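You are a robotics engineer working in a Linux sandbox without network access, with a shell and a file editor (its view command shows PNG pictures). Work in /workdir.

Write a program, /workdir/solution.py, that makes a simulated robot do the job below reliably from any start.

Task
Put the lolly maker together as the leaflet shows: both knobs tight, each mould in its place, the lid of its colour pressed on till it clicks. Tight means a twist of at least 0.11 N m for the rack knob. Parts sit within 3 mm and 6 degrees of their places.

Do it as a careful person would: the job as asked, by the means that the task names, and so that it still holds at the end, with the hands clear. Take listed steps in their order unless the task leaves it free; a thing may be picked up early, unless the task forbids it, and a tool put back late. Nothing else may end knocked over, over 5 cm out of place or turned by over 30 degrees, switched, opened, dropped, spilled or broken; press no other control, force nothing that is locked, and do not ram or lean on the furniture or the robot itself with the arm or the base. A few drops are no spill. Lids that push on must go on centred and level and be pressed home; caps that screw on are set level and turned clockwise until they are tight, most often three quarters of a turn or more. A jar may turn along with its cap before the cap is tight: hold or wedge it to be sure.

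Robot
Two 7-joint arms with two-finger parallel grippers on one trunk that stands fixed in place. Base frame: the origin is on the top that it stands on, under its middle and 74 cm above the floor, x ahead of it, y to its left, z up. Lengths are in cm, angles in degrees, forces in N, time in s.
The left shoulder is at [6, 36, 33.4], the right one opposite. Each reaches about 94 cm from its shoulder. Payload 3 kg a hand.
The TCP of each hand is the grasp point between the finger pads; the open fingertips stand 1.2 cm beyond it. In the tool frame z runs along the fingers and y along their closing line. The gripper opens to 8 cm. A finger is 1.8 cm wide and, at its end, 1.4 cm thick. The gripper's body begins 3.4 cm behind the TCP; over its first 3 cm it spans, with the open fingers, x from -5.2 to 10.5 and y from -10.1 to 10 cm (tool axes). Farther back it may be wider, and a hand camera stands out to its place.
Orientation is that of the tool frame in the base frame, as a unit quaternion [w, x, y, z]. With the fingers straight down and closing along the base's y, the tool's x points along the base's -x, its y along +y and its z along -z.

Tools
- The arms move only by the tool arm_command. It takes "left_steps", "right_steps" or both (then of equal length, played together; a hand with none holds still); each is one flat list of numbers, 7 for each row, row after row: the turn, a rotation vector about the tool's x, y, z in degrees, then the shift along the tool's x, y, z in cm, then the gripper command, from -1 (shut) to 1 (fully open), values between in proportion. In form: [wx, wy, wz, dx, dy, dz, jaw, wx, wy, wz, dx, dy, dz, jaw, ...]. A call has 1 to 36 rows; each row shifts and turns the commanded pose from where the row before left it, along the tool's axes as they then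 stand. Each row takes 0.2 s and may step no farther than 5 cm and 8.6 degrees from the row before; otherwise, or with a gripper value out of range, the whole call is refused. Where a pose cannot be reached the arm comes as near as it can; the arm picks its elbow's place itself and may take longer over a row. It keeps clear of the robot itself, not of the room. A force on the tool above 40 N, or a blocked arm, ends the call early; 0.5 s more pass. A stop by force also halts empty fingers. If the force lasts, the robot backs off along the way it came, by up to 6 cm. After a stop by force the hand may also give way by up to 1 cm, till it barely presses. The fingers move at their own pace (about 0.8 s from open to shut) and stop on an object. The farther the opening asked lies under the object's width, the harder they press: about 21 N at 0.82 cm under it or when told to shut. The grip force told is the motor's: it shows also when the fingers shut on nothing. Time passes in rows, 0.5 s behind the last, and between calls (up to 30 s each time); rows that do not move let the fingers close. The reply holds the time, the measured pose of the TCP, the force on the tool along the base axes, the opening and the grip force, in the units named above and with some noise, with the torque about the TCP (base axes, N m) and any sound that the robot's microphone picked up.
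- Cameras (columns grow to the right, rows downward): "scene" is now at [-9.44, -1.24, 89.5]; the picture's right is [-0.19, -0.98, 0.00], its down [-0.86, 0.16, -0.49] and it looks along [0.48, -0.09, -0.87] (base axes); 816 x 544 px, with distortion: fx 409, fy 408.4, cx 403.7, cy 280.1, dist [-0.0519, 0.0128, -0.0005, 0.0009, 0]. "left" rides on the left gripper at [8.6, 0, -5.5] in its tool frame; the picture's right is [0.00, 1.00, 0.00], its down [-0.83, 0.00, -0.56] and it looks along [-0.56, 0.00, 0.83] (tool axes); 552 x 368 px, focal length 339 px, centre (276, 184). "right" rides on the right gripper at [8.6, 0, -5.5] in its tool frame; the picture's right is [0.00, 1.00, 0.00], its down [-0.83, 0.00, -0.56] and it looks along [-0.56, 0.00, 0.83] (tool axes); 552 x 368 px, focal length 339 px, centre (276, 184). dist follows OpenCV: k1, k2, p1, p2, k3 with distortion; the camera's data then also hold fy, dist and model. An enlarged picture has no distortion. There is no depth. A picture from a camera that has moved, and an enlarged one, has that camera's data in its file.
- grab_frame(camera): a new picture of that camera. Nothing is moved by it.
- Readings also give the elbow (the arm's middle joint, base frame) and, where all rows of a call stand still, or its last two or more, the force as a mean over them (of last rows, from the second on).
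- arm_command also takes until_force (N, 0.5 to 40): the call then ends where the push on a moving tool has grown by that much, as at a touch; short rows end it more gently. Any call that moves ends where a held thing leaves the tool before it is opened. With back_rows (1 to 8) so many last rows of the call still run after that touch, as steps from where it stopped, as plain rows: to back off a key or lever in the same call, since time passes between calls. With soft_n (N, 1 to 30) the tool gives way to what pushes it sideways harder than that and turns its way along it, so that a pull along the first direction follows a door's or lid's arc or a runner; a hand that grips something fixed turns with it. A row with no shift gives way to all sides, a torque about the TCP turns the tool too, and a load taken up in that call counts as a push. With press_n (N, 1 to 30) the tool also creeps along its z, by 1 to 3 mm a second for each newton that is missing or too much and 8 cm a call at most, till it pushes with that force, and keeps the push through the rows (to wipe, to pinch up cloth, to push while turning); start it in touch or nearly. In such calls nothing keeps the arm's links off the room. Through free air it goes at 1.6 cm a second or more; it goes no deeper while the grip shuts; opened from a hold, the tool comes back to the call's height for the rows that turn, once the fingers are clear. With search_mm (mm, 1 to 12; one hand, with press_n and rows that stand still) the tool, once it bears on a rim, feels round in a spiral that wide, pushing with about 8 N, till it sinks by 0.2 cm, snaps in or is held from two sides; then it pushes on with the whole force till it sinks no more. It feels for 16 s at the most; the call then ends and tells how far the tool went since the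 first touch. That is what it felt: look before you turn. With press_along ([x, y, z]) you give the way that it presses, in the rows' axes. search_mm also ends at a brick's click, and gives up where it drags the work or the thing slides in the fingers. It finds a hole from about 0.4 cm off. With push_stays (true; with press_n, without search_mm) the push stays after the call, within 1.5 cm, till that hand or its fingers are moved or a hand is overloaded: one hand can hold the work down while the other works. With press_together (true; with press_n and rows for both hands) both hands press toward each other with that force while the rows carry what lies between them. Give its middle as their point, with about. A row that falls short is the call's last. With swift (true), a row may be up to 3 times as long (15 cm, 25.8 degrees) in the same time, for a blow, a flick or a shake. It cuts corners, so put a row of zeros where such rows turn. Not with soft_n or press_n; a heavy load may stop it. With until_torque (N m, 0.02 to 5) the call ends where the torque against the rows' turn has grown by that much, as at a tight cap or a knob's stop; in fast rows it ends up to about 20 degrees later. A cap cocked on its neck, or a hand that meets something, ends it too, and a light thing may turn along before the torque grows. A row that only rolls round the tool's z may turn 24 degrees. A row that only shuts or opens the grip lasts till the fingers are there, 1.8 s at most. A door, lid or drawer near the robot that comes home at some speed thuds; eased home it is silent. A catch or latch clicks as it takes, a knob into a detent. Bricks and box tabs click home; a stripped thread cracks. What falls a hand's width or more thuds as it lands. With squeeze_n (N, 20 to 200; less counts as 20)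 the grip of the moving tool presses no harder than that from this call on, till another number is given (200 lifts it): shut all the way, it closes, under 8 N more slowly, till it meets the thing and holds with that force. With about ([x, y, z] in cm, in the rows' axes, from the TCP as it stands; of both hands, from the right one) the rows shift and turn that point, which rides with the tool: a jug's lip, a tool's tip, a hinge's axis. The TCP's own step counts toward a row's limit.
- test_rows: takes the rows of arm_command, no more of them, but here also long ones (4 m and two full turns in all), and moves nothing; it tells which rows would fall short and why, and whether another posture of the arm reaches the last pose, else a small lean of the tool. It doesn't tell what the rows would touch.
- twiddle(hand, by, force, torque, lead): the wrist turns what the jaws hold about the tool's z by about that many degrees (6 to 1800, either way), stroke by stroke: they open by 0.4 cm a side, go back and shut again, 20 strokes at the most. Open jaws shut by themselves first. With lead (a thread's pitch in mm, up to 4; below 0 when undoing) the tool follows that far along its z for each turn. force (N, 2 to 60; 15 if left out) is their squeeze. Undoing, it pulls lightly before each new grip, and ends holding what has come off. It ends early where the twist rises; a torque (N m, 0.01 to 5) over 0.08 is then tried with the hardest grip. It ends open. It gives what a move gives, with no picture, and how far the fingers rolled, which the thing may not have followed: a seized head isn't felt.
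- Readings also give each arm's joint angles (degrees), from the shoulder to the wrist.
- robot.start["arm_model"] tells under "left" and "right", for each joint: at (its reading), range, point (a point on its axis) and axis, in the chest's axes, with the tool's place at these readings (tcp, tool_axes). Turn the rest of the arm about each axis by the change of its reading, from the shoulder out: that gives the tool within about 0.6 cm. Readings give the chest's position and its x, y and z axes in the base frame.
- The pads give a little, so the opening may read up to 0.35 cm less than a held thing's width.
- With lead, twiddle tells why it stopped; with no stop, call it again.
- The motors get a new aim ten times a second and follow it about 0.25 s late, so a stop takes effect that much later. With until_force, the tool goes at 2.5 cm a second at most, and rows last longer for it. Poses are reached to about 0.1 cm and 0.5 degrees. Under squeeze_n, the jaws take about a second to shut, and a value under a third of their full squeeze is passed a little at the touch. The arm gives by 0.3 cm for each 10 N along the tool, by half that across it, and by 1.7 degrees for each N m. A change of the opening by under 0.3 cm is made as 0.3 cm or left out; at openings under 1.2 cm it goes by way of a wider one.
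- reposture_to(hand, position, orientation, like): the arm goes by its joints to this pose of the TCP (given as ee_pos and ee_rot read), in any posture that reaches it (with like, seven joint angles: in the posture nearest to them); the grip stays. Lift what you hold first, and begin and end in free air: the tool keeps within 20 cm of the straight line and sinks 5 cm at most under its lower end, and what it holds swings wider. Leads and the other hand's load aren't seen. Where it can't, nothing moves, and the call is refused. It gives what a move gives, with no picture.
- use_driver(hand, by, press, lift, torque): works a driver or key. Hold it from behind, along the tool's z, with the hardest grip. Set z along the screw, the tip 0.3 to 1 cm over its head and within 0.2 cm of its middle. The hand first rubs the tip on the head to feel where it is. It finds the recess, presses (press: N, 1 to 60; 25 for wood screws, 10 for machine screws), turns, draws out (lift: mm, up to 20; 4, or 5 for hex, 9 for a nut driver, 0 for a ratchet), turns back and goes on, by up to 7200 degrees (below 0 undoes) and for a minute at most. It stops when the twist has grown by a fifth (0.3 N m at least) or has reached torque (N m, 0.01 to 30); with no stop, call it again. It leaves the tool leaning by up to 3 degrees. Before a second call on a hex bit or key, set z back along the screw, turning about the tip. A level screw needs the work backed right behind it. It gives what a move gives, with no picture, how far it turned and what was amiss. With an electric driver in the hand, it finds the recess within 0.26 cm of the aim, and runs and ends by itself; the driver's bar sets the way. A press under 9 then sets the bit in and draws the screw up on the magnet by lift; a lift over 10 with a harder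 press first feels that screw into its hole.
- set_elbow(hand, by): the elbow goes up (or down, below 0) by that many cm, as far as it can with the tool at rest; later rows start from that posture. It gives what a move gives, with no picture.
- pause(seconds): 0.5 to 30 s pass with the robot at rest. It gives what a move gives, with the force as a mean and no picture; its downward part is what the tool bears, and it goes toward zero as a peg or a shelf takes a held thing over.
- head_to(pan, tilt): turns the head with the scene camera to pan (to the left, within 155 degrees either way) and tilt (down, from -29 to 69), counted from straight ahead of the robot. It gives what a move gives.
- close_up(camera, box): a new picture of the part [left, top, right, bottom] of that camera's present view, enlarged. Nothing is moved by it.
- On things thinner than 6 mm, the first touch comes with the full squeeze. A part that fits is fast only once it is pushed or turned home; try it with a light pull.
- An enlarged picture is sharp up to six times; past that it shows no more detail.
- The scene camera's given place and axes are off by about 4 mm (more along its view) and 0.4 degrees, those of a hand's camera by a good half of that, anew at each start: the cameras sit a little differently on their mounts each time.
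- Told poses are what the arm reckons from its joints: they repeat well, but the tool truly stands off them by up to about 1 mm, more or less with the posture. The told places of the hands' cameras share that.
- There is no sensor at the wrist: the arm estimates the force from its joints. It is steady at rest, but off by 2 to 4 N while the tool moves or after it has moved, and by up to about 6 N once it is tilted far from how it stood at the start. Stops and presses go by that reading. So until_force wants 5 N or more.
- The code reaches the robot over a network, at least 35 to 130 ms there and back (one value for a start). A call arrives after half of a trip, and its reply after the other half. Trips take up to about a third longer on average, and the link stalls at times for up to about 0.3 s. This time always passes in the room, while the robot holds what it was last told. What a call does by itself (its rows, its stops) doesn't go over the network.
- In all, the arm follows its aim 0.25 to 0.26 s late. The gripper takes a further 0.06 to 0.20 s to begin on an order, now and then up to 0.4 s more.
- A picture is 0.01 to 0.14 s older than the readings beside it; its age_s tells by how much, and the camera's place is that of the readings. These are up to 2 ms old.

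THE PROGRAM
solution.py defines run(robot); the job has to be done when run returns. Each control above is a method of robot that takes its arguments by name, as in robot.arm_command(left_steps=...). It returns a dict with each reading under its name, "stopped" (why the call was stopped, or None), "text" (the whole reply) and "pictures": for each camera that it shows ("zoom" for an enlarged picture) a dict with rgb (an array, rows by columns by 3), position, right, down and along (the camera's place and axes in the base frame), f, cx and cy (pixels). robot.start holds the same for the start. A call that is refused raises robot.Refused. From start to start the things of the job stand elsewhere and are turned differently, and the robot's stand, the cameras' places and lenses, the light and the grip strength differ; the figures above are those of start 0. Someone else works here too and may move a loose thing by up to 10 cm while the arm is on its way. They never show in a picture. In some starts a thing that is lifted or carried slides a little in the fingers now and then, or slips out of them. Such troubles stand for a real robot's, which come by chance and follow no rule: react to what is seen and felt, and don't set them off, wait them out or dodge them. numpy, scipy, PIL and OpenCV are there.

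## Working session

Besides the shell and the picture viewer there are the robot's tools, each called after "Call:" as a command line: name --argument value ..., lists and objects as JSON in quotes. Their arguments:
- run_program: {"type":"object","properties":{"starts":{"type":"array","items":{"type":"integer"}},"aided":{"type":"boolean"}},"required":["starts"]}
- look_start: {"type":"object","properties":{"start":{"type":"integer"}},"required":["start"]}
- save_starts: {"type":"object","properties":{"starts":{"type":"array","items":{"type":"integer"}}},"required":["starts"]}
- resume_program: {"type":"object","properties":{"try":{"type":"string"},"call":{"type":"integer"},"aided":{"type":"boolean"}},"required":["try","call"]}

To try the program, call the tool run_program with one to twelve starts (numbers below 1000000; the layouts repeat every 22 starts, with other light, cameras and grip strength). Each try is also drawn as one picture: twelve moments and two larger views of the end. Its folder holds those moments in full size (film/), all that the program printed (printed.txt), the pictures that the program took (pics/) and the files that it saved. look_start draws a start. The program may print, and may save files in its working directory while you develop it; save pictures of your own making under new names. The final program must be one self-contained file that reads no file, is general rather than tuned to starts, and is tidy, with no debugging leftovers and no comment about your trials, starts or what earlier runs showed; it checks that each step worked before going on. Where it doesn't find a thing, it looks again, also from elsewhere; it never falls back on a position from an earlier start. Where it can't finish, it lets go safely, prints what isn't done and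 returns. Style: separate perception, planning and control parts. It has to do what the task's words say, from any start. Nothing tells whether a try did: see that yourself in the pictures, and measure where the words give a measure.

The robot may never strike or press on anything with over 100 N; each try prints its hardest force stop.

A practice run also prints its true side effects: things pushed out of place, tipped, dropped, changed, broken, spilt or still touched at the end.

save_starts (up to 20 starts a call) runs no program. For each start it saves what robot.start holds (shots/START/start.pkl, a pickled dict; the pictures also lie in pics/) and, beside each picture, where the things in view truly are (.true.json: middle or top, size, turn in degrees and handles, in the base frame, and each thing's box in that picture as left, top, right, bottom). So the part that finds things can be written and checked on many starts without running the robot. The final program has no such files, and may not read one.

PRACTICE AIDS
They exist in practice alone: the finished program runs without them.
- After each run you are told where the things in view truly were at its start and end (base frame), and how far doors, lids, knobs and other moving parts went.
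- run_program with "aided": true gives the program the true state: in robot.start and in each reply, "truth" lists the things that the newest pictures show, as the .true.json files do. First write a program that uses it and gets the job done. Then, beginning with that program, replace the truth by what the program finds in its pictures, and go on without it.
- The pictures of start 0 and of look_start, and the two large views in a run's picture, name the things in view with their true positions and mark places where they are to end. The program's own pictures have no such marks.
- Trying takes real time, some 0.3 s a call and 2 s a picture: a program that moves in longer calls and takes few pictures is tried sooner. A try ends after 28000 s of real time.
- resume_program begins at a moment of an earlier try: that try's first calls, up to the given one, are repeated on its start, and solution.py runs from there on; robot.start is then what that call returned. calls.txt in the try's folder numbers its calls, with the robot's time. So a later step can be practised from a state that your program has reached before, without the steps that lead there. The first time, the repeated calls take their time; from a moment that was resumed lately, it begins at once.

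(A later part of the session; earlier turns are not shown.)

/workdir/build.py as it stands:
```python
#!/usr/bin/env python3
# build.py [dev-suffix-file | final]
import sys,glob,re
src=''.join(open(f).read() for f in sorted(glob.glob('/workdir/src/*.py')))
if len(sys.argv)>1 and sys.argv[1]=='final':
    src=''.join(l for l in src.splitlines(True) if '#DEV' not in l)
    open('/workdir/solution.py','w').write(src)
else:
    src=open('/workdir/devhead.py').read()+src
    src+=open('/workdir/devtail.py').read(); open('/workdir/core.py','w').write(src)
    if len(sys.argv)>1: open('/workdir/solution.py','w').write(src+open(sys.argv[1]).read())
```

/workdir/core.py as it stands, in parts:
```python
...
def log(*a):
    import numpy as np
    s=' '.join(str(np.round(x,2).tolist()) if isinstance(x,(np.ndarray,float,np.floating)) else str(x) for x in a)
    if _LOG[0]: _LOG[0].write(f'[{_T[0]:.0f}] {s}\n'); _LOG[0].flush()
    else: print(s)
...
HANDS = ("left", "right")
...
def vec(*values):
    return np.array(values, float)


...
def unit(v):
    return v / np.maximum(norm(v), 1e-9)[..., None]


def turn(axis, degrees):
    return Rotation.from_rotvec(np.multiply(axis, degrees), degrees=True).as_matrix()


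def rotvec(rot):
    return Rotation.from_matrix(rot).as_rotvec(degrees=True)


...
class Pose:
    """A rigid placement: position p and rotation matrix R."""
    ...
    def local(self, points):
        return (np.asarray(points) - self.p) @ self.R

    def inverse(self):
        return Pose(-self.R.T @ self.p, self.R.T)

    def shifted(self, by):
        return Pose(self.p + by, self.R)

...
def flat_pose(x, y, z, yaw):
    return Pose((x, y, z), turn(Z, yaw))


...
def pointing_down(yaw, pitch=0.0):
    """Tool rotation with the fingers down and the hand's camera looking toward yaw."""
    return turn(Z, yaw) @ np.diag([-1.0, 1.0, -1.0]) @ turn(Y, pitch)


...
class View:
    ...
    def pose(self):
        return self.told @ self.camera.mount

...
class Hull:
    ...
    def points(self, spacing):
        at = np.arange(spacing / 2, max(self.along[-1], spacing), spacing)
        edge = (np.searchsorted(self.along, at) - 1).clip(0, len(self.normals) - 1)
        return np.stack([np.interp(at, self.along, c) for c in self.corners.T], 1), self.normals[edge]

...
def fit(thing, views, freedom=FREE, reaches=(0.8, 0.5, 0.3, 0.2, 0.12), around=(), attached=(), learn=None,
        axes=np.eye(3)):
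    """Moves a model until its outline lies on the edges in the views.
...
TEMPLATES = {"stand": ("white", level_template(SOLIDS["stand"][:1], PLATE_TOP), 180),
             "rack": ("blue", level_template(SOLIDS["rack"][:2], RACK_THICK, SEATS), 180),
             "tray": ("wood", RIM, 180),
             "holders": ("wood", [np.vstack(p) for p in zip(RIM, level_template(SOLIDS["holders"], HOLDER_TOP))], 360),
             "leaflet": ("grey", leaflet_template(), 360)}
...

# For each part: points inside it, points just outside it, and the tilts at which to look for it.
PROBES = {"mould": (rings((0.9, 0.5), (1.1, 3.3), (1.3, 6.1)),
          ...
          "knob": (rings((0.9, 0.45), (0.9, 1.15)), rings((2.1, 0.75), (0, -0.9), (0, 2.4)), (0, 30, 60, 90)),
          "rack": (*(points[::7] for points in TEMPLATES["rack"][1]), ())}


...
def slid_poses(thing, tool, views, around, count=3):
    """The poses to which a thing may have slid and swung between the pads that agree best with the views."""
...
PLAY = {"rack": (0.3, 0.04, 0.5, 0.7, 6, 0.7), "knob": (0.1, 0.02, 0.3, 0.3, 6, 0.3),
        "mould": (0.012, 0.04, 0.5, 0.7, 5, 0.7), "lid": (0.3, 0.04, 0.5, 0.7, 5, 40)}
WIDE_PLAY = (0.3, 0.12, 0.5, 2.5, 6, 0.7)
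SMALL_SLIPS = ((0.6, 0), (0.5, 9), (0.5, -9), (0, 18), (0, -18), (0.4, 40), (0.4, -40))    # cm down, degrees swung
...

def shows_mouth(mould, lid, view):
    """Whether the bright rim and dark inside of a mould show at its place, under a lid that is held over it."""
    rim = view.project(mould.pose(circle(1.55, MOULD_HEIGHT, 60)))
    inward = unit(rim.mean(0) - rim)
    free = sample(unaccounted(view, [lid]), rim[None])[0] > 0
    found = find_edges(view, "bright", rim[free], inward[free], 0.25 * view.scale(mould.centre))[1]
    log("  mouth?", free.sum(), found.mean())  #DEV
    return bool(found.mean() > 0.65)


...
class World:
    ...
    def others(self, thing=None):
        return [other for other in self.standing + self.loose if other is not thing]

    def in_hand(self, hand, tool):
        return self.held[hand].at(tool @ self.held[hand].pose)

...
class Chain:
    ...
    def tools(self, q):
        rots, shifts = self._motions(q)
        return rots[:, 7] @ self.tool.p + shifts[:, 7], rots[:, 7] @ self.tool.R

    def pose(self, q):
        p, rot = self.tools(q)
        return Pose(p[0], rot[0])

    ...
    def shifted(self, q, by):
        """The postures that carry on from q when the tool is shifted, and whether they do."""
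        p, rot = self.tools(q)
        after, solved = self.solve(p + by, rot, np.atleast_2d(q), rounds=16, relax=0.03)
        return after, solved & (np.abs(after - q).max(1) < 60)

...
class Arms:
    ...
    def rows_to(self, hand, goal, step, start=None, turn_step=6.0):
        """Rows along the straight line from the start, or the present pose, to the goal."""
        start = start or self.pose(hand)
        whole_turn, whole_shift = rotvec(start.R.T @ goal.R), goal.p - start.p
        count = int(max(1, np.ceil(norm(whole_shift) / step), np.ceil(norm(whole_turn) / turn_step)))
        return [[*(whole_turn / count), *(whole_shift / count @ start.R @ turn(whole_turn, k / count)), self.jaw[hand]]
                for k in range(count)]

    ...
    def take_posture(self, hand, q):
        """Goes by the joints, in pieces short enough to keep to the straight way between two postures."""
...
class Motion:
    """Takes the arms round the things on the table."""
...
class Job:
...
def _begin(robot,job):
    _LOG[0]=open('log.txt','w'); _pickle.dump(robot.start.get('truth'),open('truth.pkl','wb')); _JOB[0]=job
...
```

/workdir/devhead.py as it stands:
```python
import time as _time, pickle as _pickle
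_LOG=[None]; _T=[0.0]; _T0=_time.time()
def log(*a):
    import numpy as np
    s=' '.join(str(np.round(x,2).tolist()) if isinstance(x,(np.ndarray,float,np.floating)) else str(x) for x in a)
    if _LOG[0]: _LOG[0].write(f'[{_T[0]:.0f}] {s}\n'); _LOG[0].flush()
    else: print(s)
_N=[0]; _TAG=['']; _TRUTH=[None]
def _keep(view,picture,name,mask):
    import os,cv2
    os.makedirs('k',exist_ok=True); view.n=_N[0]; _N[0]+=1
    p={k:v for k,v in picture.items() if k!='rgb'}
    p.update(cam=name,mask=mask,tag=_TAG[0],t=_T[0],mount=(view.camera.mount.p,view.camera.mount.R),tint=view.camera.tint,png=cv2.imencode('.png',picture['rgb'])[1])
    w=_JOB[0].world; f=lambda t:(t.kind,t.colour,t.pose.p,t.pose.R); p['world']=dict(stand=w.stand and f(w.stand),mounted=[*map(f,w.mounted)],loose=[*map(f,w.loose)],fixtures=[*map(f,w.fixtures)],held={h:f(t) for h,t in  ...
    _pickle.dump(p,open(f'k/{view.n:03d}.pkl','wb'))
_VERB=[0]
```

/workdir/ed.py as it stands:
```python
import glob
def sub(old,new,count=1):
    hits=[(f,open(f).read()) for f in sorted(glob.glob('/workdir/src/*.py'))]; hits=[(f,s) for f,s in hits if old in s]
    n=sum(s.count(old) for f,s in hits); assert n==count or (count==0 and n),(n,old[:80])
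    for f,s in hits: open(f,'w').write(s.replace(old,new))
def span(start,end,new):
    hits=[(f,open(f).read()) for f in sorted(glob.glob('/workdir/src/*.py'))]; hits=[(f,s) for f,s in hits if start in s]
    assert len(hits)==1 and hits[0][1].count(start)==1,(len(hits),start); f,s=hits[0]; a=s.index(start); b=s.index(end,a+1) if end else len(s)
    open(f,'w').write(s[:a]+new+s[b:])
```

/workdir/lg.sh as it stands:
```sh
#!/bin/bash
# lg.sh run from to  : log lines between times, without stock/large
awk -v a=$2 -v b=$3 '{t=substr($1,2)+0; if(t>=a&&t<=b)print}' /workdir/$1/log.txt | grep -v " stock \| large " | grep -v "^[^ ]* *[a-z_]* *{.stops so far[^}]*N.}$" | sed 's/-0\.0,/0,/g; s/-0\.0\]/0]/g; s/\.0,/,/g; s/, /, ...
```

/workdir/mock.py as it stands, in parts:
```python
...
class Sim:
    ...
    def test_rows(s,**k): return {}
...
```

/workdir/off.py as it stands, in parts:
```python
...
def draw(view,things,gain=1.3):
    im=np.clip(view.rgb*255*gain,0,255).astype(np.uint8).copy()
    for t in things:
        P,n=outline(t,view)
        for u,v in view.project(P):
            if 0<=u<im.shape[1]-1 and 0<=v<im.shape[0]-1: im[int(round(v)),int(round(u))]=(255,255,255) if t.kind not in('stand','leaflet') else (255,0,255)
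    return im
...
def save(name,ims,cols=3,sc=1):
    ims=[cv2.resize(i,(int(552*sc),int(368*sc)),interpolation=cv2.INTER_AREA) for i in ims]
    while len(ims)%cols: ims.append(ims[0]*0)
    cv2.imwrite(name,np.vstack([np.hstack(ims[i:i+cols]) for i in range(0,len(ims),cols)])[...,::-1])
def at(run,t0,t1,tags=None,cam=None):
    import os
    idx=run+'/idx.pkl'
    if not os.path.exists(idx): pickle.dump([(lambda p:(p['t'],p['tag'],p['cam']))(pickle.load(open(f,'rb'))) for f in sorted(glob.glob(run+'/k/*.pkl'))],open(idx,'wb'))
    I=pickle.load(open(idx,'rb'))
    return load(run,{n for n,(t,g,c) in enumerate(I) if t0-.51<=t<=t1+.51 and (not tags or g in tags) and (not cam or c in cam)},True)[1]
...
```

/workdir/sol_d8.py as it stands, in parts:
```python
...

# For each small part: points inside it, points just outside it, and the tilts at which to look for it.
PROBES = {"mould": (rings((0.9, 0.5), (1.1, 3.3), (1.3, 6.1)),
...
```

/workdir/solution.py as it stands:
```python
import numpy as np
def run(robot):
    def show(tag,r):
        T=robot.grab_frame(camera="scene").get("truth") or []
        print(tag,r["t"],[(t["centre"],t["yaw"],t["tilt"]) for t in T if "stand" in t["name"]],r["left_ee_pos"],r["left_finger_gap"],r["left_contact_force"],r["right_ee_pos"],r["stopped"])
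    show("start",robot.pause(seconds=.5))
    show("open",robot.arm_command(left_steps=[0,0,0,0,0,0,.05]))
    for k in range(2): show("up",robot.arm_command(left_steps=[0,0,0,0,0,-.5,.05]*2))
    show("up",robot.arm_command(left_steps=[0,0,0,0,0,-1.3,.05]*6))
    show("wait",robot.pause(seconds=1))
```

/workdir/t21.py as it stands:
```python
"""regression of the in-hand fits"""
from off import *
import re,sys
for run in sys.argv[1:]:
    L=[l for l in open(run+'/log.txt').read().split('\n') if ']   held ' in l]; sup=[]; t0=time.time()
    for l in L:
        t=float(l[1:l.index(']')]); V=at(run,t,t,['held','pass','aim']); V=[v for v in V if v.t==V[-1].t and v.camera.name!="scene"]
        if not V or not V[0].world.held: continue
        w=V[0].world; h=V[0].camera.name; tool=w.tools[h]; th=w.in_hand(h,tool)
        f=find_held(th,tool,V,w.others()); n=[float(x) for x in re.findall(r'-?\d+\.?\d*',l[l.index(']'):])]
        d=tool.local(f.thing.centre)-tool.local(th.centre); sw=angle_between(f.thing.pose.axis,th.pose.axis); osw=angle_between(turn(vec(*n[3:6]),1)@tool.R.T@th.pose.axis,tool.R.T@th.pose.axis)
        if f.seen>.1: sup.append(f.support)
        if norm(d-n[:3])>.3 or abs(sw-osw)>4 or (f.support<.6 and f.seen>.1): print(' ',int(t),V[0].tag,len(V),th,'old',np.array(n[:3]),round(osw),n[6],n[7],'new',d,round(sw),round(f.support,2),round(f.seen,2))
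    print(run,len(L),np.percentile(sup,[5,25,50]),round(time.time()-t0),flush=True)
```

```bash
cd /workdir && ./lg.sh runs/029_start105 205 260 170; cat > a2.py <<'E'
from off import *
ims=[]
for t in (224,229,234):
    v=[v for v in at('runs/029_start105',t,t,['held','aim']) if v.camera.name!='scene'][-1]
    w=v.world; h=v.camera.name; tool=w.tools[h]; th=w.in_hand(h,tool); R=[]
    for dz in (0,.5,1):
      for a in (-10,0,10):
        for b in (-8,0,8):
            s=tool@Pose((0,0,dz),turn(Y,a)@turn(X,b))@w.held[h].pose
            f=fit(th.at(s),[v],(1,1,1,10,10,10),(.8,.6,.4,.25,.15,.1),w.others()); R.append(f)
    f=max(R,key=lambda f:f.support); print(t,f.support,f.seen,tool.local(f.thing.centre)-tool.local(th.centre), rotvec(tool.R.T @ f.thing.pose.R @ th.pose.R.T @ tool.R))
    ims+=[draw(v,[th]),draw(v,[f.thing])]
save('/tmp/a.png',ims[:4],2,1.4)
E
python a2.py
```

```text
[211] stand [0.07,0.02,0.0] 0.01 sup 0.9 0.55
[211] pick rack [19.61,-19,1.75] tilt 0.0 left place 0 2.68 4.2 cost 5.34 [48.46,22.11,23.61,122.59,-14.22,37.85,47.3]
[215] confirm rack [19.61,-19,1.75] shift 0.07 sup 1.0 0.72 share 0.37
[215] joint [19.64,-19,1.8] tilt 0.0 sup 0.94
[220] advance left short [-0.01,0.01,-0.04] force [-0.2,-0.4,1.2]
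[221] closed left gap 2.65 for 2.68 force [0,-0.7,1.7]
[224] held [-0.07,0,0.06] [0.05,-3.33,0.09] sup 0.21 0.25 7 gap 2.68
[224] STEP the rack
[224] place left [46.08,2.49,4.9] tilt 0.0 4.18 cost 1.22 [5.81,15.77,33.27,132.72,-15.09,34.94,6.72]
[229] held [0.06,0,-0.02] [-0.03,-2.8,0.1] sup 0.23 0.26 7 gap 2.68
[229] stand [0,0,0.0] 0.0 sup 0.0 0.0
[229] stand [-0.15,0.04,0.0] 0.48 sup 0.94 0.64
[234] advance left short [0.03,-0.05,0.01] force [-1.1,-0.1,-0.6]
[234] held [0.04,0,0] [-0.19,-7.67,-0.1] sup 0.52 0.24 7 gap 2.68
[234] stand [0,0,0.0] 0.0 sup 0.0 0.0
[234] stand [0.01,0.05,0] 0.83 sup 0.97 0.6
[237] STOP row 5 (left hand): force 
[237] sunk [-0.01,-0.06,1.64] force [-0.1,0.1,0.0]
[239] STOP row 9 (left hand): force 
[239] sunk [0.04,-0.01,0.26] force [0.2,-0.5,1.3]
[243] stand [0.09,-0.04,0.01] -0.13 sup 0.59 0.61
[243] seated rack [0.03,0.02,0.03] tilt 0.2 sup 0.97 0.83
[243] STEP the left knob
[243] pick knob [62.98,-8.73,0.75] tilt 0.0 right place 0 2.62 4.82 cost 3.2 [28.93,28.64,-3.55,108.97,2.51,42.46,-17.79]
[254] confirm knob [62.98,-8.73,0.75] shift 0.01 sup 0.99 1.0 share 0.82
[254] joint [62.97,-8.73,0.75] tilt 0.0 sup 0.97
[259] advance right short [0.03,0.05,0.05] force [0.6,-1.5,0.3]
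[260] closed right gap 2.47 for 2.62 force [0.5,-1.3,0.3]
224 0.9874213836477987 0.352549889135255 [-0.25  0.2   1.3 ] [-13.67 -10.64  -1.26]
229 0.8930817610062893 0.352549889135255 [-0.23  0.23  1.31] [-13.61 -10.56  -1.11]
234 0.9416666666666667 0.2660753880266075 [-0.07  0.11  0.62] [-4.76 -8.23 -0.23]
```

View /tmp/a.png

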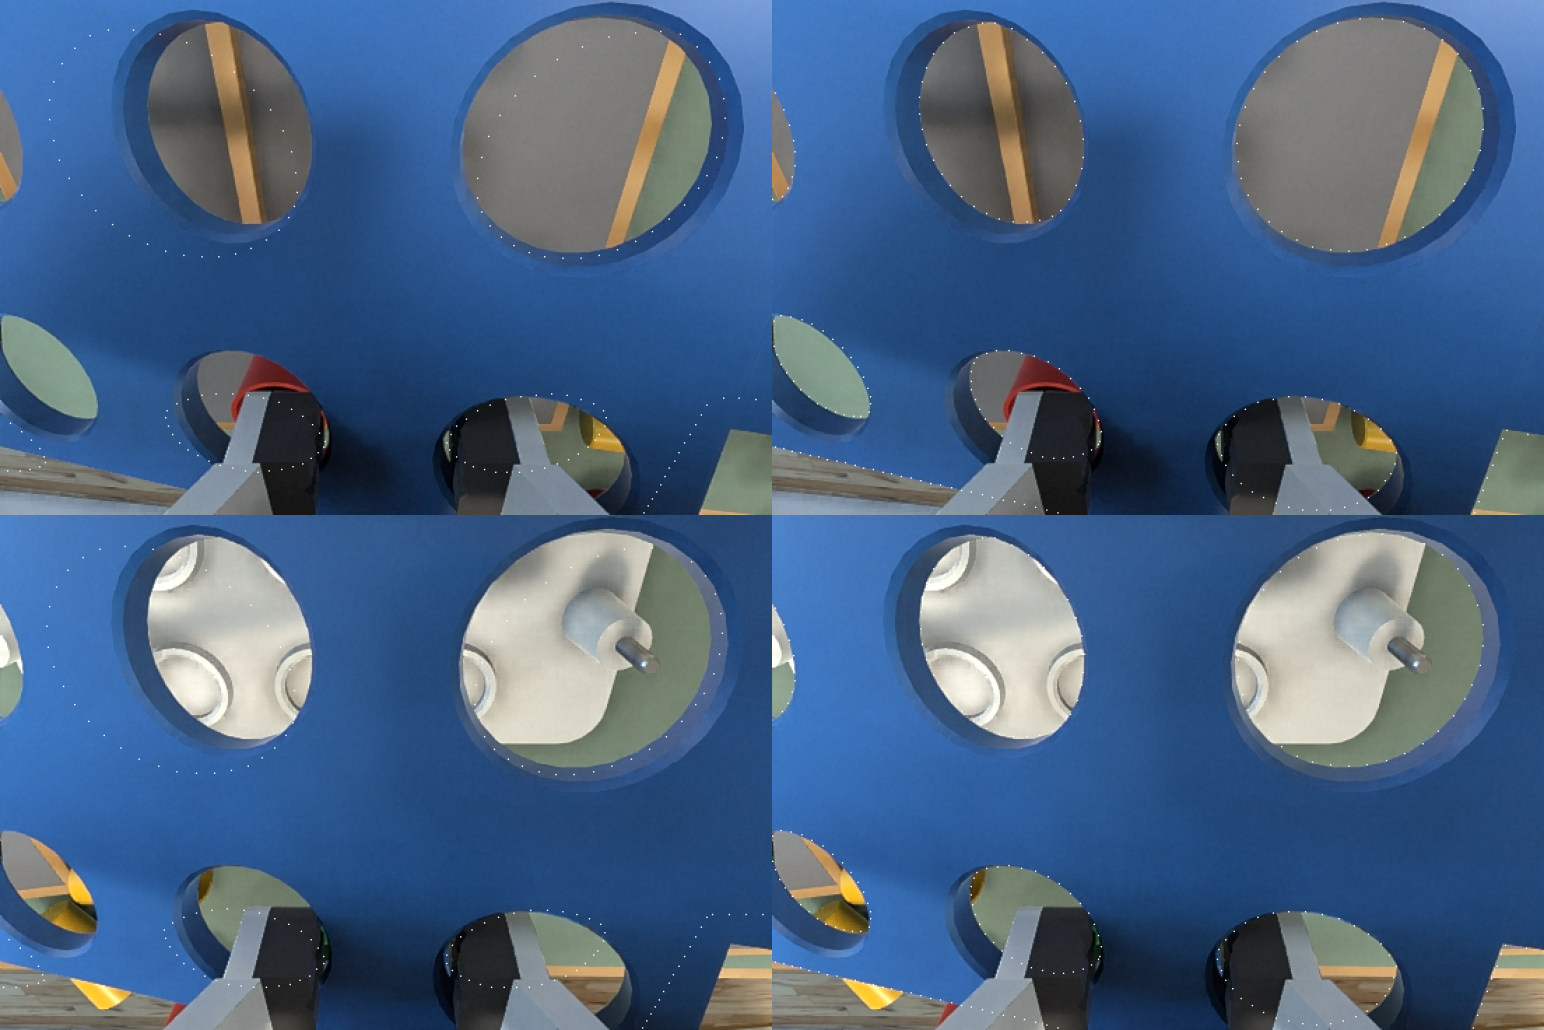

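```bash
cd /workdir && python - <<'E'
from ed import *
sub(''',
          "rack": (*(points[::7] for points in TEMPLATES["rack"][1]), ())}''','}')
sub("# For each part: points inside it","# For each small part: points inside it")
span('''WIDE_PLAY = ''','def shows_mouth(','''WIDE_PLAY = {"rack": (0.6, 0.4, 1, 9, 9, 2), "knob": (0.3, 0.05, 0.3, 1, 6, 0.3),
             "mould": (0.3, 0.12, 0.5, 2.5, 6, 0.7), "lid": (0.3, 0.12, 0.5, 2.5, 6, 40)}
SMALL_SLIPS = ((0.6, 0), (0, 18), (0, -18), (0.4, 40), (0.4, -40))    # cm down, degrees swung


def find_held(thing, tool, views, around):
    """Fits a thing that is held at the tool: between the pads it can slide and swing, and the thin rack can tip.

    The farther a fit lies from the grip, the better it has to be.
    """
    def best_from(poses, play):
        fits, hinge = [], tool.R[:, 1]
        for pose, roll in itertools.product(poses, (0, 90) if thing.kind == "lid" else (0,)):
            across = unit(np.cross(hinge, pose.axis + 0.01 * tool.axis))
            fits.append(fit(thing.at(pose @ flat_pose(0, 0, 0, roll)), views, play, (0.6, 0.4, 0.25, 0.15, 0.1), around,
                            axes=np.column_stack([across, hinge, np.cross(across, hinge)])))
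        return max(fits, key=lambda found: found.sureness)

    def slipped(down, swung, tipped=0):
        return tool.shifted(-down * Z) @ Pose(R=turn(Y, swung) @ turn(X, tipped)) @ tool.inverse() @ thing.pose

    play = (PLAY if len(views) == 1 else WIDE_PLAY)[thing.kind]
    best = best_from([thing.pose], play)
    if best.support < 0.75 and best.seen > 0.08:
        found = best_from([slipped(*slip) for slip in SMALL_SLIPS], play)
        best = found if found.sureness > max(0.65, best.support + 0.2) else best
    if best.sureness < 0.65 and thing.kind != "knob":
        starts = ([slipped(0.2, swung, tipped) for swung in range(-20, 21, 10) for tipped in range(-20, 21, 10)]
                  if thing.kind == "rack" else [thing.pose, *slid_poses(thing, tool, views, around)])
        found = best_from(starts, WIDE_PLAY[thing.kind])
        best = found if found.sureness > max(0.85, best.sureness + 0.3) and found.seen > 0.2 else best
    return best


''')
E
./build.py; python t21.py runs/029_start105 runs/030_start105 runs/030_start101 | cut -c1-140 | head -20; ./lg.sh runs/030_start121 780 1200 200 | grep -v " held \| stand \| joint \|advance"
```

```text
  224 held 1 rack old [-0.07 -0.    0.06] 3 0.21 0.25 new [-0.25  0.2   1.3 ] 17 0.99 0.35
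  229 aim 1 rack old [ 0.06  0.   -0.02] 3 0.23 0.26 new [-0.23  0.23  1.31] 17 0.89 0.35
  234 aim 1 rack old [ 0.04  0.   -0.  ] 8 0.52 0.24 new [-0.07  0.11  0.61] 10 0.94 0.27
runs/029_start105 55 [0.89 0.98 1.  ] 7
  219 held 1 rack old [-0.04  0.   -0.02] 3 0.21 0.25 new [-0.2   0.21  1.2 ] 17 0.99 0.35
  223 aim 1 rack old [ 0.05  0.01 -0.07] 3 0.24 0.26 new [-0.19  0.19  1.19] 17 0.92 0.35
  228 aim 1 rack old [0.05 0.01 0.08] 7 0.56 0.25 new [-0.02  0.08  0.48] 8 0.94 0.25
  540 aim 1 knob old [ 0.6   0.   -0.06] 43 0.44 0.38 new [0.02 0.   0.04] 1 0.26 0.37
runs/030_start105 10 [0.49 0.93 0.98] 4
  276 aim 1 knob old [-0.01  0.   -0.26] 1 0.32 0.22 new [-0.01  0.   -0.26] 1 0.32 0.22
  870 pass 2 green mould old [-0.22  0.05  0.44] 0 0.61 0.48 new [-0.11  0.02  0.01] 7 0.79 0.41
  894 aim 1 green mould old [-0.   -0.04  1.08] 2 0.52 0.76 new [ 0.46 -0.19 -0.18] 6 0.97 0.54
  898 aim 1 green mould old [-0.01 -0.06  0.28] 2 0.58 0.8 new [ 0.4  -0.18 -1.25] 9 0.99 0.55
  1115 held 1 green mould old [0. 0. 0.] 0 0.0 0.47 new [0. 0. 0.] 0 0.0 0.45
  1264 pass 2 green mould old [0.06 0.01 0.1 ] 2 0.62 0.51 new [-0.18  0.08  0.33] 0 0.62 0.53
  1285 aim 1 green mould old [0.   0.04 0.96] 4 0.62 0.77 new [ 0.27  0.13 -0.04] 5 0.96 0.51
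  1289 aim 1 green mould old [-0.01  0.04  0.08] 0 0.61 0.78 new [ 0.02  0.05 -0.27] 4 0.62 0.74
  1395 pass 1 green lid old [0. 0. 0.] 0 0.0 0.0 new [ 1.22 -0.03  2.82] 28 1.0 0.55
  1400 pass 2 green lid old [ 1.75 -0.    1.73] 40 0.22 0.63 new [ 1.19 -0.09  3.01] 25 0.99 0.69
  1442 pass 1 green lid old [0. 0. 0.] 0 0.0 0.0 new [ 1.37 -0.04  2.67] 37 1.0 0.55
[790] twiddle STOP the twist at the wrist rose to the torque asked for {'fingers rolled': 344,'strokes': 5}
[823] twiddle STOP the twist at the wrist rose to the torque asked for {'fingers rolled': 30,'strokes': 2}
[829] seated knob [0.01,0,0.01] tilt 0.08 sup 1.0 0.33
[833] STEP the green mould at the back right
[833] pick green mould [44.37,-15.08,3.3] tilt 0.0 right place 0 3.35 5.35 cost 3.41 [18.71,2.78,9.73,149.56,-1.01,27.71,30.0]
[844] confirm green mould [44.37,-15.08,3.3] shift 0.02 sup 0.99 1.0 share 0.87
[852] closed right gap 3.43 for 3.35 force [-1.4,0,-1.5]
[854] STEP the green mould at the back right
[854] place right [47.82,13.21,6.51] tilt 2.3 4.75 cost 1.54 [29.49,28.93,22.47,102.28,-12.34,53.51,25.35]
[870] sunk [0.08,0.04,-0.12] force [-2,0.1,0.4]
[874] seated green mould [-0.04,-0.01,0.19] tilt 0.4 sup 0.89 0.56
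[874] STEP the green mould at the front left
[874] pick red mould [28.39,-35.9,4.1] tilt 0.0 left place -20 3.35 5.35 cost 6.38 [40.01,53.53,39.34,83.08,-17.41,44.11,-57.23]
[891] confirm red mould [28.39,-35.9,4.1] shift 0.01 sup 0.84 1.0 share 0.83
[898] closed left gap 3.43 for 3.35 force [1.4,-1.7,-1.4]
[901] set down left [40.98,-10.08,6.01]
[939] mounted 4 loose 11
[939] STEP the green mould at the front left
[939] pick red mould [29.04,-27.91,4.1] tilt 0.0 left place 0 3.35 5.35 cost 4.75 [34.11,45.99,43.7,94.56,-37.35,55,-119.28]
[964] confirm red mould [29.04,-27.91,4.1] shift 0.04 sup 0.96 1.0 share 0.88
[972] closed left gap 3.41 for 3.35 force [3,-2.7,2.5]
[974] set down left [59.07,43.85,5.74]
[1016] mounted 4 loose 11
[1016] STEP the green mould at the front left
[1016] pick green mould [18.54,-38.78,1.49] tilt 85.72 right pass 130 2.8 5.0 cost 22.16 [-16.77,-20.86,57.39,167.93,-0.58,64.78,-25.8]
[1034] confirm green mould [18.54,-38.78,1.49] shift 0.1 sup 0.84 1.0 share 0.88
[1037] STOP row 7 (right hand): the arm was blocked (arm near the robot's body) 
[1038] {'right hand out of reach,approached as far as the arm can': "row 5 (row 5: the arm would meet the robot's body; short by 0.5 cm and 0.0 degrees)"}
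[1039] {'right hand out of reach,approached as far as the arm can': "row 1 (row 1: the arm would meet the robot's body; short by 0.9 cm and 0.0 degrees)"}
[1040] {'right hand out of reach,approached as far as the arm can': "row 1 (row 1: the arm would meet the robot's body; short by 0.9 cm and 0.0 degrees)"}
[1041] {'right hand out of reach,approached as far as the arm can': "row 1 (row 1: the arm would meet the robot's body; short by 0.9 cm and 0.0 degrees)"}
[1042] {'right hand out of reach,approached as far as the arm can': "row 1 (row 1: the arm would meet the robot's body; short by 0.9 cm and 0.0 degrees)"}
[1042] TROUBLE the right hand is stopped on its way in 
[1056] reposture refused [91.5,63.5,-113.7,156,47.9,93.8,-14.3] [100.43,84.49,-101.84,171.21,57.11,108.88,-43.73] reposture_to was refused: it found no way there; nothing moved
[1059] {'right hand out of reach,approached as far as the arm can': "row 8 (row 8: the arm would meet the robot's body; short by 1.7 cm and 3.0 degrees)"}
[1059] posture differs [100.43,84.49,-101.84,171.21,57.11,108.88,-43.73] [121.7,44.8,-131.8,173.5,32.6,76.8,-14.4]
[1062] reposture refused [79.5,55.6,-109.5,169.8,54.3,83.6,-52.8] [100.43,84.49,-101.84,171.21,57.11,108.88,-43.73] reposture_to was refused: it found no way there; nothing moved
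[1064] {'right hand out of reach,approached as far as the arm can': "row 4 (row 4: the arm would meet the robot's body; short by 0.7 cm and 1.0 degrees)"}
[1064] posture differs [100.43,84.49,-101.84,171.21,57.11,108.88,-43.73] [103.6,50.5,-120.3,173.4,42.7,79.8,-33.7]
[1067] reposture refused [103.8,63.3,-118.6,161.9,59.4,109.3,-37.4] [100.43,84.49,-101.84,171.21,57.11,108.88,-43.73] reposture_to was refused: it found no way there; nothing moved
[1070] {'right hand out of reach,approached as far as the arm can': "row 8 (row 8: the arm would meet the robot's body; short by 1.5 cm and 3.0 degrees)"}
[1070] posture differs [100.43,84.49,-101.84,171.21,57.11,108.88,-43.73] [126.2,43,-135.8,173.5,35,77.9,-17.9]
[1074] reposture refused [100.1,65.1,-110,157.4,51.4,115.9,-31.4] [100.43,84.49,-101.84,171.21,57.11,108.88,-43.73] reposture_to was refused: it found no way there; nothing moved
[1077] {'right hand out of reach,approached as far as the arm can': "row 6 (row 6: the arm would meet the robot's body; short by 1.1 cm and 2.0 degrees)"}
[1077] posture differs [100.43,84.49,-101.84,171.21,57.11,108.88,-43.73] [126.8,40.7,-136.6,173.1,31.7,78.1,-14.0]
[1083] reposture refused [105,61.5,-105.2,159.2,56.7,114.7,-52.1] [100.43,84.49,-101.84,171.21,57.11,108.88,-43.73] reposture_to was refused: it found no way there; nothing moved
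[1086] {'right hand out of reach,approached as far as the arm can': "row 8 (row 8: the arm would meet the robot's body; short by 1.2 cm and 3.0 degrees)"}
[1086] posture differs [100.43,84.49,-101.84,171.21,57.11,108.88,-43.73] [128.8,39.2,-137.2,173.7,32.1,76.9,-17.4]
[1092] reposture refused [104.8,61.2,-105,159.2,56.7,114.8,-52.1] [100.43,84.49,-101.84,171.21,57.11,108.88,-43.73] reposture_to was refused: it found no way there; nothing moved
[1095] {'right hand out of reach,approached as far as the arm can': "row 8 (row 8: the arm would meet the robot's body; short by 1.2 cm and 3.0 degrees)"}
[1095] posture differs [100.43,84.49,-101.84,171.21,57.11,108.88,-43.73] [128.6,39,-137.2,173.6,32.1,77,-17.9]
[1104] mounted 4 loose 11
[1104] STEP the green mould at the front left
[1104] pick green mould [18.57,-38.73,1.52] tilt 85.23 right pass 130 2.8 5.0 cost 25.15 [-9.87,-17.12,48.85,167.53,-5.51,65.37,-21.55]
[1116] confirm green mould [18.57,-38.73,1.52] shift 0.09 sup 0.83 1.0 share 0.87
[1120] STOP row 1 (right hand): the arm was blocked (arm near the robot's body) 
[1120] STOP row 2 (right hand): the arm was blocked (arm near the robot's body) 
[1120] TROUBLE the right hand is stopped on its way in 
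[1134] reposture refused [91.3,63.5,-113.8,156,48.1,93.4,-14.6] [100.57,84.32,-101.99,171.19,57.01,108.81,-43.53] reposture_to was refused: it found no way there; nothing moved
[1137] {'right hand out of reach,approached as far as the arm can': "row 8 (row 8: the arm would meet the robot's body; short by 0.4 cm and 1.0 degrees)"}
[1137] posture differs [100.57,84.32,-101.99,171.19,57.01,108.81,-43.53] [121.2,44.8,-132,173.3,32.9,77.6,-14.4]
[1140] reposture refused [79.6,55.5,-109.8,169.8,54.1,83.9,-52.6] [100.57,84.32,-101.99,171.19,57.01,108.81,-43.53] reposture_to was refused: it found no way there; nothing moved
[1142] {'right hand out of reach,approached as far as the arm can': "row 4 (row 4: the arm would meet the robot's body; short by 0.7 cm and 1.0 degrees)"}
[1142] posture differs [100.57,84.32,-101.99,171.19,57.01,108.81,-43.53] [103.5,50.3,-120.3,173.4,43,79.8,-33.6]
[1145] reposture refused [103.7,62.9,-118.6,161.5,59.3,109.3,-37.6] [100.57,84.32,-101.99,171.19,57.01,108.81,-43.53] reposture_to was refused: it found no way there; nothing moved
[1149] {'right hand out of reach,approached as far as the arm can': "row 8 (row 8: the arm would meet the robot's body; short by 1.6 cm and 3.0 degrees)"}
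[1149] posture differs [100.57,84.32,-101.99,171.19,57.01,108.81,-43.53] [127.7,42.6,-137.5,173.7,34.6,77.7,-16.9]
[1153] reposture refused [100.5,65,-110.3,157.5,51.2,115.7,-31.6] [100.57,84.32,-101.99,171.19,57.01,108.81,-43.53] reposture_to was refused: it found no way there; nothing moved
[1156] {'right hand out of reach,approached as far as the arm can': "row 6 (row 6: the arm would meet the robot's body; short by 1.1 cm and 2.0 degrees)"}
[1156] posture differs [100.57,84.32,-101.99,171.19,57.01,108.81,-43.53] [127.8,41.1,-137.3,173.2,31.6,78.2,-13.3]
[1162] reposture refused [104.9,61.5,-105.2,159,56.3,114.8,-51.8] [100.57,84.32,-101.99,171.19,57.01,108.81,-43.53] reposture_to was refused: it found no way there; nothing moved
[1165] {'right hand out of reach,approached as far as the arm can': "row 8 (row 8: the arm would meet the robot's body; short by 1.5 cm and 4.0 degrees)"}
[1165] posture differs [100.57,84.32,-101.99,171.19,57.01,108.81,-43.53] [128.9,40,-136.6,173.8,33.4,77.4,-18.1]
[1170] reposture refused [95.3,65.4,-97.2,156.1,43.4,118.6,-39.9] [100.57,84.32,-101.99,171.19,57.01,108.81,-43.53] reposture_to was refused: it found no way there; nothing moved
[1173] {'right hand out of reach,approached as far as the arm can': "row 6 (row 6: the arm would meet the robot's body; short by 1.4 cm and 5.0 degrees)"}
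[1173] posture differs [100.57,84.32,-101.99,171.19,57.01,108.81,-43.53] [129.9,37.7,-140.3,173.7,27.1,77.3,-10.8]
[1181] mounted 4 loose 11
[1181] STEP the green mould at the front left
[1181] pick green mould [18.58,-38.7,1.53] tilt 84.6 right pass 130 2.8 5.0 cost 27.93 [-8.27,-15.79,46.93,167.06,-7.01,65.98,-20.19]
[1195] confirm green mould [18.58,-38.7,1.53] shift 0.08 sup 0.81 1.0 share 0.87
[1195] TROUBLE there is no grip on the green mould 
```

```bash
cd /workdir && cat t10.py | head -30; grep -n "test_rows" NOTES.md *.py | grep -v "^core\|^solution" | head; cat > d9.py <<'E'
def run(robot):
    job=Job(robot); _begin(robot,job); A=job.arms
    for h in HANDS: A.take_posture(h,Motion.PARKED)
    A.take_posture('right',vec(-16.77,-20.86,57.39,150,-0.58,64.78,-25.8))
    out=[]; n=0
    for (x,y) in ((18.5,-38.7),):
      for yaw in range(0,360,45):
        for pitch in (-45,-20,0,20,45):
            g=Pose((x,y,1.6),pointing_down(yaw,pitch)); h='right'
            p=A.pose(h); up=g.shifted(12*Z)
            rows=A.rows_to(h,up,100,None,100)+A.rows_to(h,g,100,up,100)
            try: r=robot.test_rows(right_steps=[float(v) for row in rows for v in row])
            except robot.Refused as e: print('refused',e); continue
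            if n<2: print({k:v for k,v in r.items() if k not in robot.start or k=='text'}); n+=1
            log(yaw,pitch,r['text'].replace('\n',' | ')[:500])
E
./build.py d9.py
```

```text
from off import *
import core,mock,sys
TB=Table(load('runs/021_start0',[0])[1][0])
def setup(n):
    T=mock.layout(n); S=mock.Sim(n,T); A=Arms(S); W=World(); W.table=TB; W.leaflet,W.stand=T[:2]; W.fixtures=T[2:5]; W.loose=T[6:]; W.ceiling=CLUTTER_TOP; W.backdrop=TB.beyond(W.leaflet.pose.R[:,1])
    M=Motion(A,W); P=Planner(M)
    for h in HANDS: A.reply[h+'_joint angles']=M.PARKED
    return T,A,W,M,P
def why(n,xy,alone=False):
    T,A,W,M,P=setup(n); t=min(W.loose,key=lambda t:norm(t.centre[:2]-xy))
    if alone: W.loose=[t]
    F=axis_pose(t.pose.p,t.pose.axis); G=[g for g in GRIPS[t.kind] if (F.R@g.tool.axis)[2]<-.62]; tools=[F@g.tool for g in G]; th=W.others()
    c=squeeze_cost(tools,[g.gap for g in G],Z,solids_of(x for x in th if x.kind!='tray'),solids_of(x for x in th if x.kind=='tray')); ok=np.flatnonzero(np.isfinite(c))
    print(n,t,t.centre,'tilt',round(t.pose.tilt),'head',round(heading_of(t.pose.axis)),len(G),'free',len(ok),sorted({(G[k].lean,G[k].width) for k in ok}))
    for h in HANDS if len(ok) else ():
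        sp=M.space(h,M.PARKED); p,r=np.array([tools[k].p for k in ok]),np.array([tools[k].R for k in ok]); sd=sp.chain.seeds(p,r,M.PARKED); i=np.repeat(np.arange(len(ok)),sd.shape[1])
        q,s=sp.chain.solve(p[i],r[i],sd.reshape(-1,7)); q,i=q[s],i[s]
        if len(q):
            room,mar=sp.rooms(q,False)[0],sp.chain.margin(q); k=np.argmax(np.minimum(room*2,mar)); print('  ',h,'ik',len(q),'best',G[ok[i[k]]].lean,q[k].round(),'room',room[k].round(1),'margin',mar[k].round(1),'hover',P._hover(sp,q[k:k+1],Z)[1])
    r=P.pick(t); print('   pick',r and (r.hand,r.grip.use,r.grip.lean,r.grip.width,round(r.cost,1),r.way.round(1),r.q.round()))
mock.py:166:    def test_rows(s,**k): return {}
```

Call:
run_program --starts '[121]' --aided true

```text
start 121: the program ran to its end; ended at 14 s after 45 calls; force stops 0; side effects: none; picture: runs/032_start121/film.png
truly, at the start (base frame, cm): lolly stand middle [43.8, 8.2, 3.0], turned 23.0 degrees; mould rack middle [22.3, -17.3, 2.2], turned 45.0 degrees; red lolly mould middle [29.0, -27.9, 4.1], turned -64.0 degrees; yellow lolly mould middle [24.5, -0.8, 3.3], turned 132.0 degrees; green lolly mould middle [18.5, -38.7, 1.5], turned 146.0 degrees; green lolly mould middle [44.3, -15.1, 3.3], turned -140.0 degrees; red lolly mould middle [28.4, -35.8, 4.1], turned -61.0 degrees; yellow lolly mould middle [55.1, -6.4, 3.3], turned -157.0 degrees; rack knob middle [81.3, 10.7, 0.8], turned -131.0 degrees; rack knob middle [69.0, -0.7, 0.8], turned 23.0 degrees; red lolly lid middle [71.4, 22.6, 5.5], turned 45.0 degrees; yellow lolly lid middle [70.3, 13.6, 3.1], turned 114.0 degrees; green lolly lid middle [71.4, 33.2, 5.5], turned 45.0 degrees; green lolly lid middle [78.8, 21.8, 3.1], turned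 126.0 degrees; red lolly lid middle [66.1, 27.9, 5.5], turned 45.0 degrees; yellow lolly lid middle [76.7, 27.9, 5.5], turned 45.0 degrees
truly, at the end (base frame, cm): lolly stand middle [43.8, 8.2, 3.0], turned 23.0 degrees; mould rack middle [22.3, -17.3, 2.2], turned 45.0 degrees; red lolly mould middle [29.0, -27.9, 4.1], turned -64.0 degrees; yellow lolly mould middle [24.5, -0.8, 3.3], turned 132.0 degrees; green lolly mould middle [44.3, -15.1, 3.3], turned -140.0 degrees; red lolly mould middle [28.4, -35.8, 4.1], turned -61.0 degrees; rack knob middle [81.3, 10.7, 0.8], turned -131.0 degrees; rack knob middle [69.0, -0.7, 0.8], turned 23.0 degrees; red lolly lid middle [71.4, 22.6, 5.5], turned 45.0 degrees; yellow lolly lid middle [70.3, 13.6, 3.1], turned 114.0 degrees; green lolly lid middle [71.4, 33.2, 5.5], turned 45.0 degrees; green lolly lid middle [78.8, 21.8, 3.1], turned 126.0 degrees; red lolly lid middle [66.1, 27.9, 5.5], turned 45.0 degrees; yellow lolly lid middle [76.7, 27.9, 5.5], turned 45.0 degrees; mould board middle [26.9, -21.9, 0.9], turned 45.0 degrees; lolly maker leaflet middle [22.8, 22.7, 13.3], turned 44.0 degrees
{'text': 'right hand would fall short: row 1, 2 (row 1: joint 2, 4 at its end (1 is at the shoulder); short by 17.7 cm and 60.0 degrees; no clear posture reaches the last pose from here)', 'right hand would fall short': 'row 1, 2 (row 1: joint 2, 4 at its end (1 is at the shoulder); short by 17.7 cm and 60.0 degrees; no clear posture reaches the last pose from here)'}
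{'text': 'right hand would fall short: row 1, 2 (row 1: joint 4 at its end (1 is at the shoulder); short by 15.5 cm and 43.0 degrees; no clear posture reaches the last pose from here)', 'right hand would fall short': 'row 1, 2 (row 1: joint 4 at its end (1 is at the shoulder); short by 15.5 cm and 43.0 degrees; no clear posture reaches the last pose from here)'}
```

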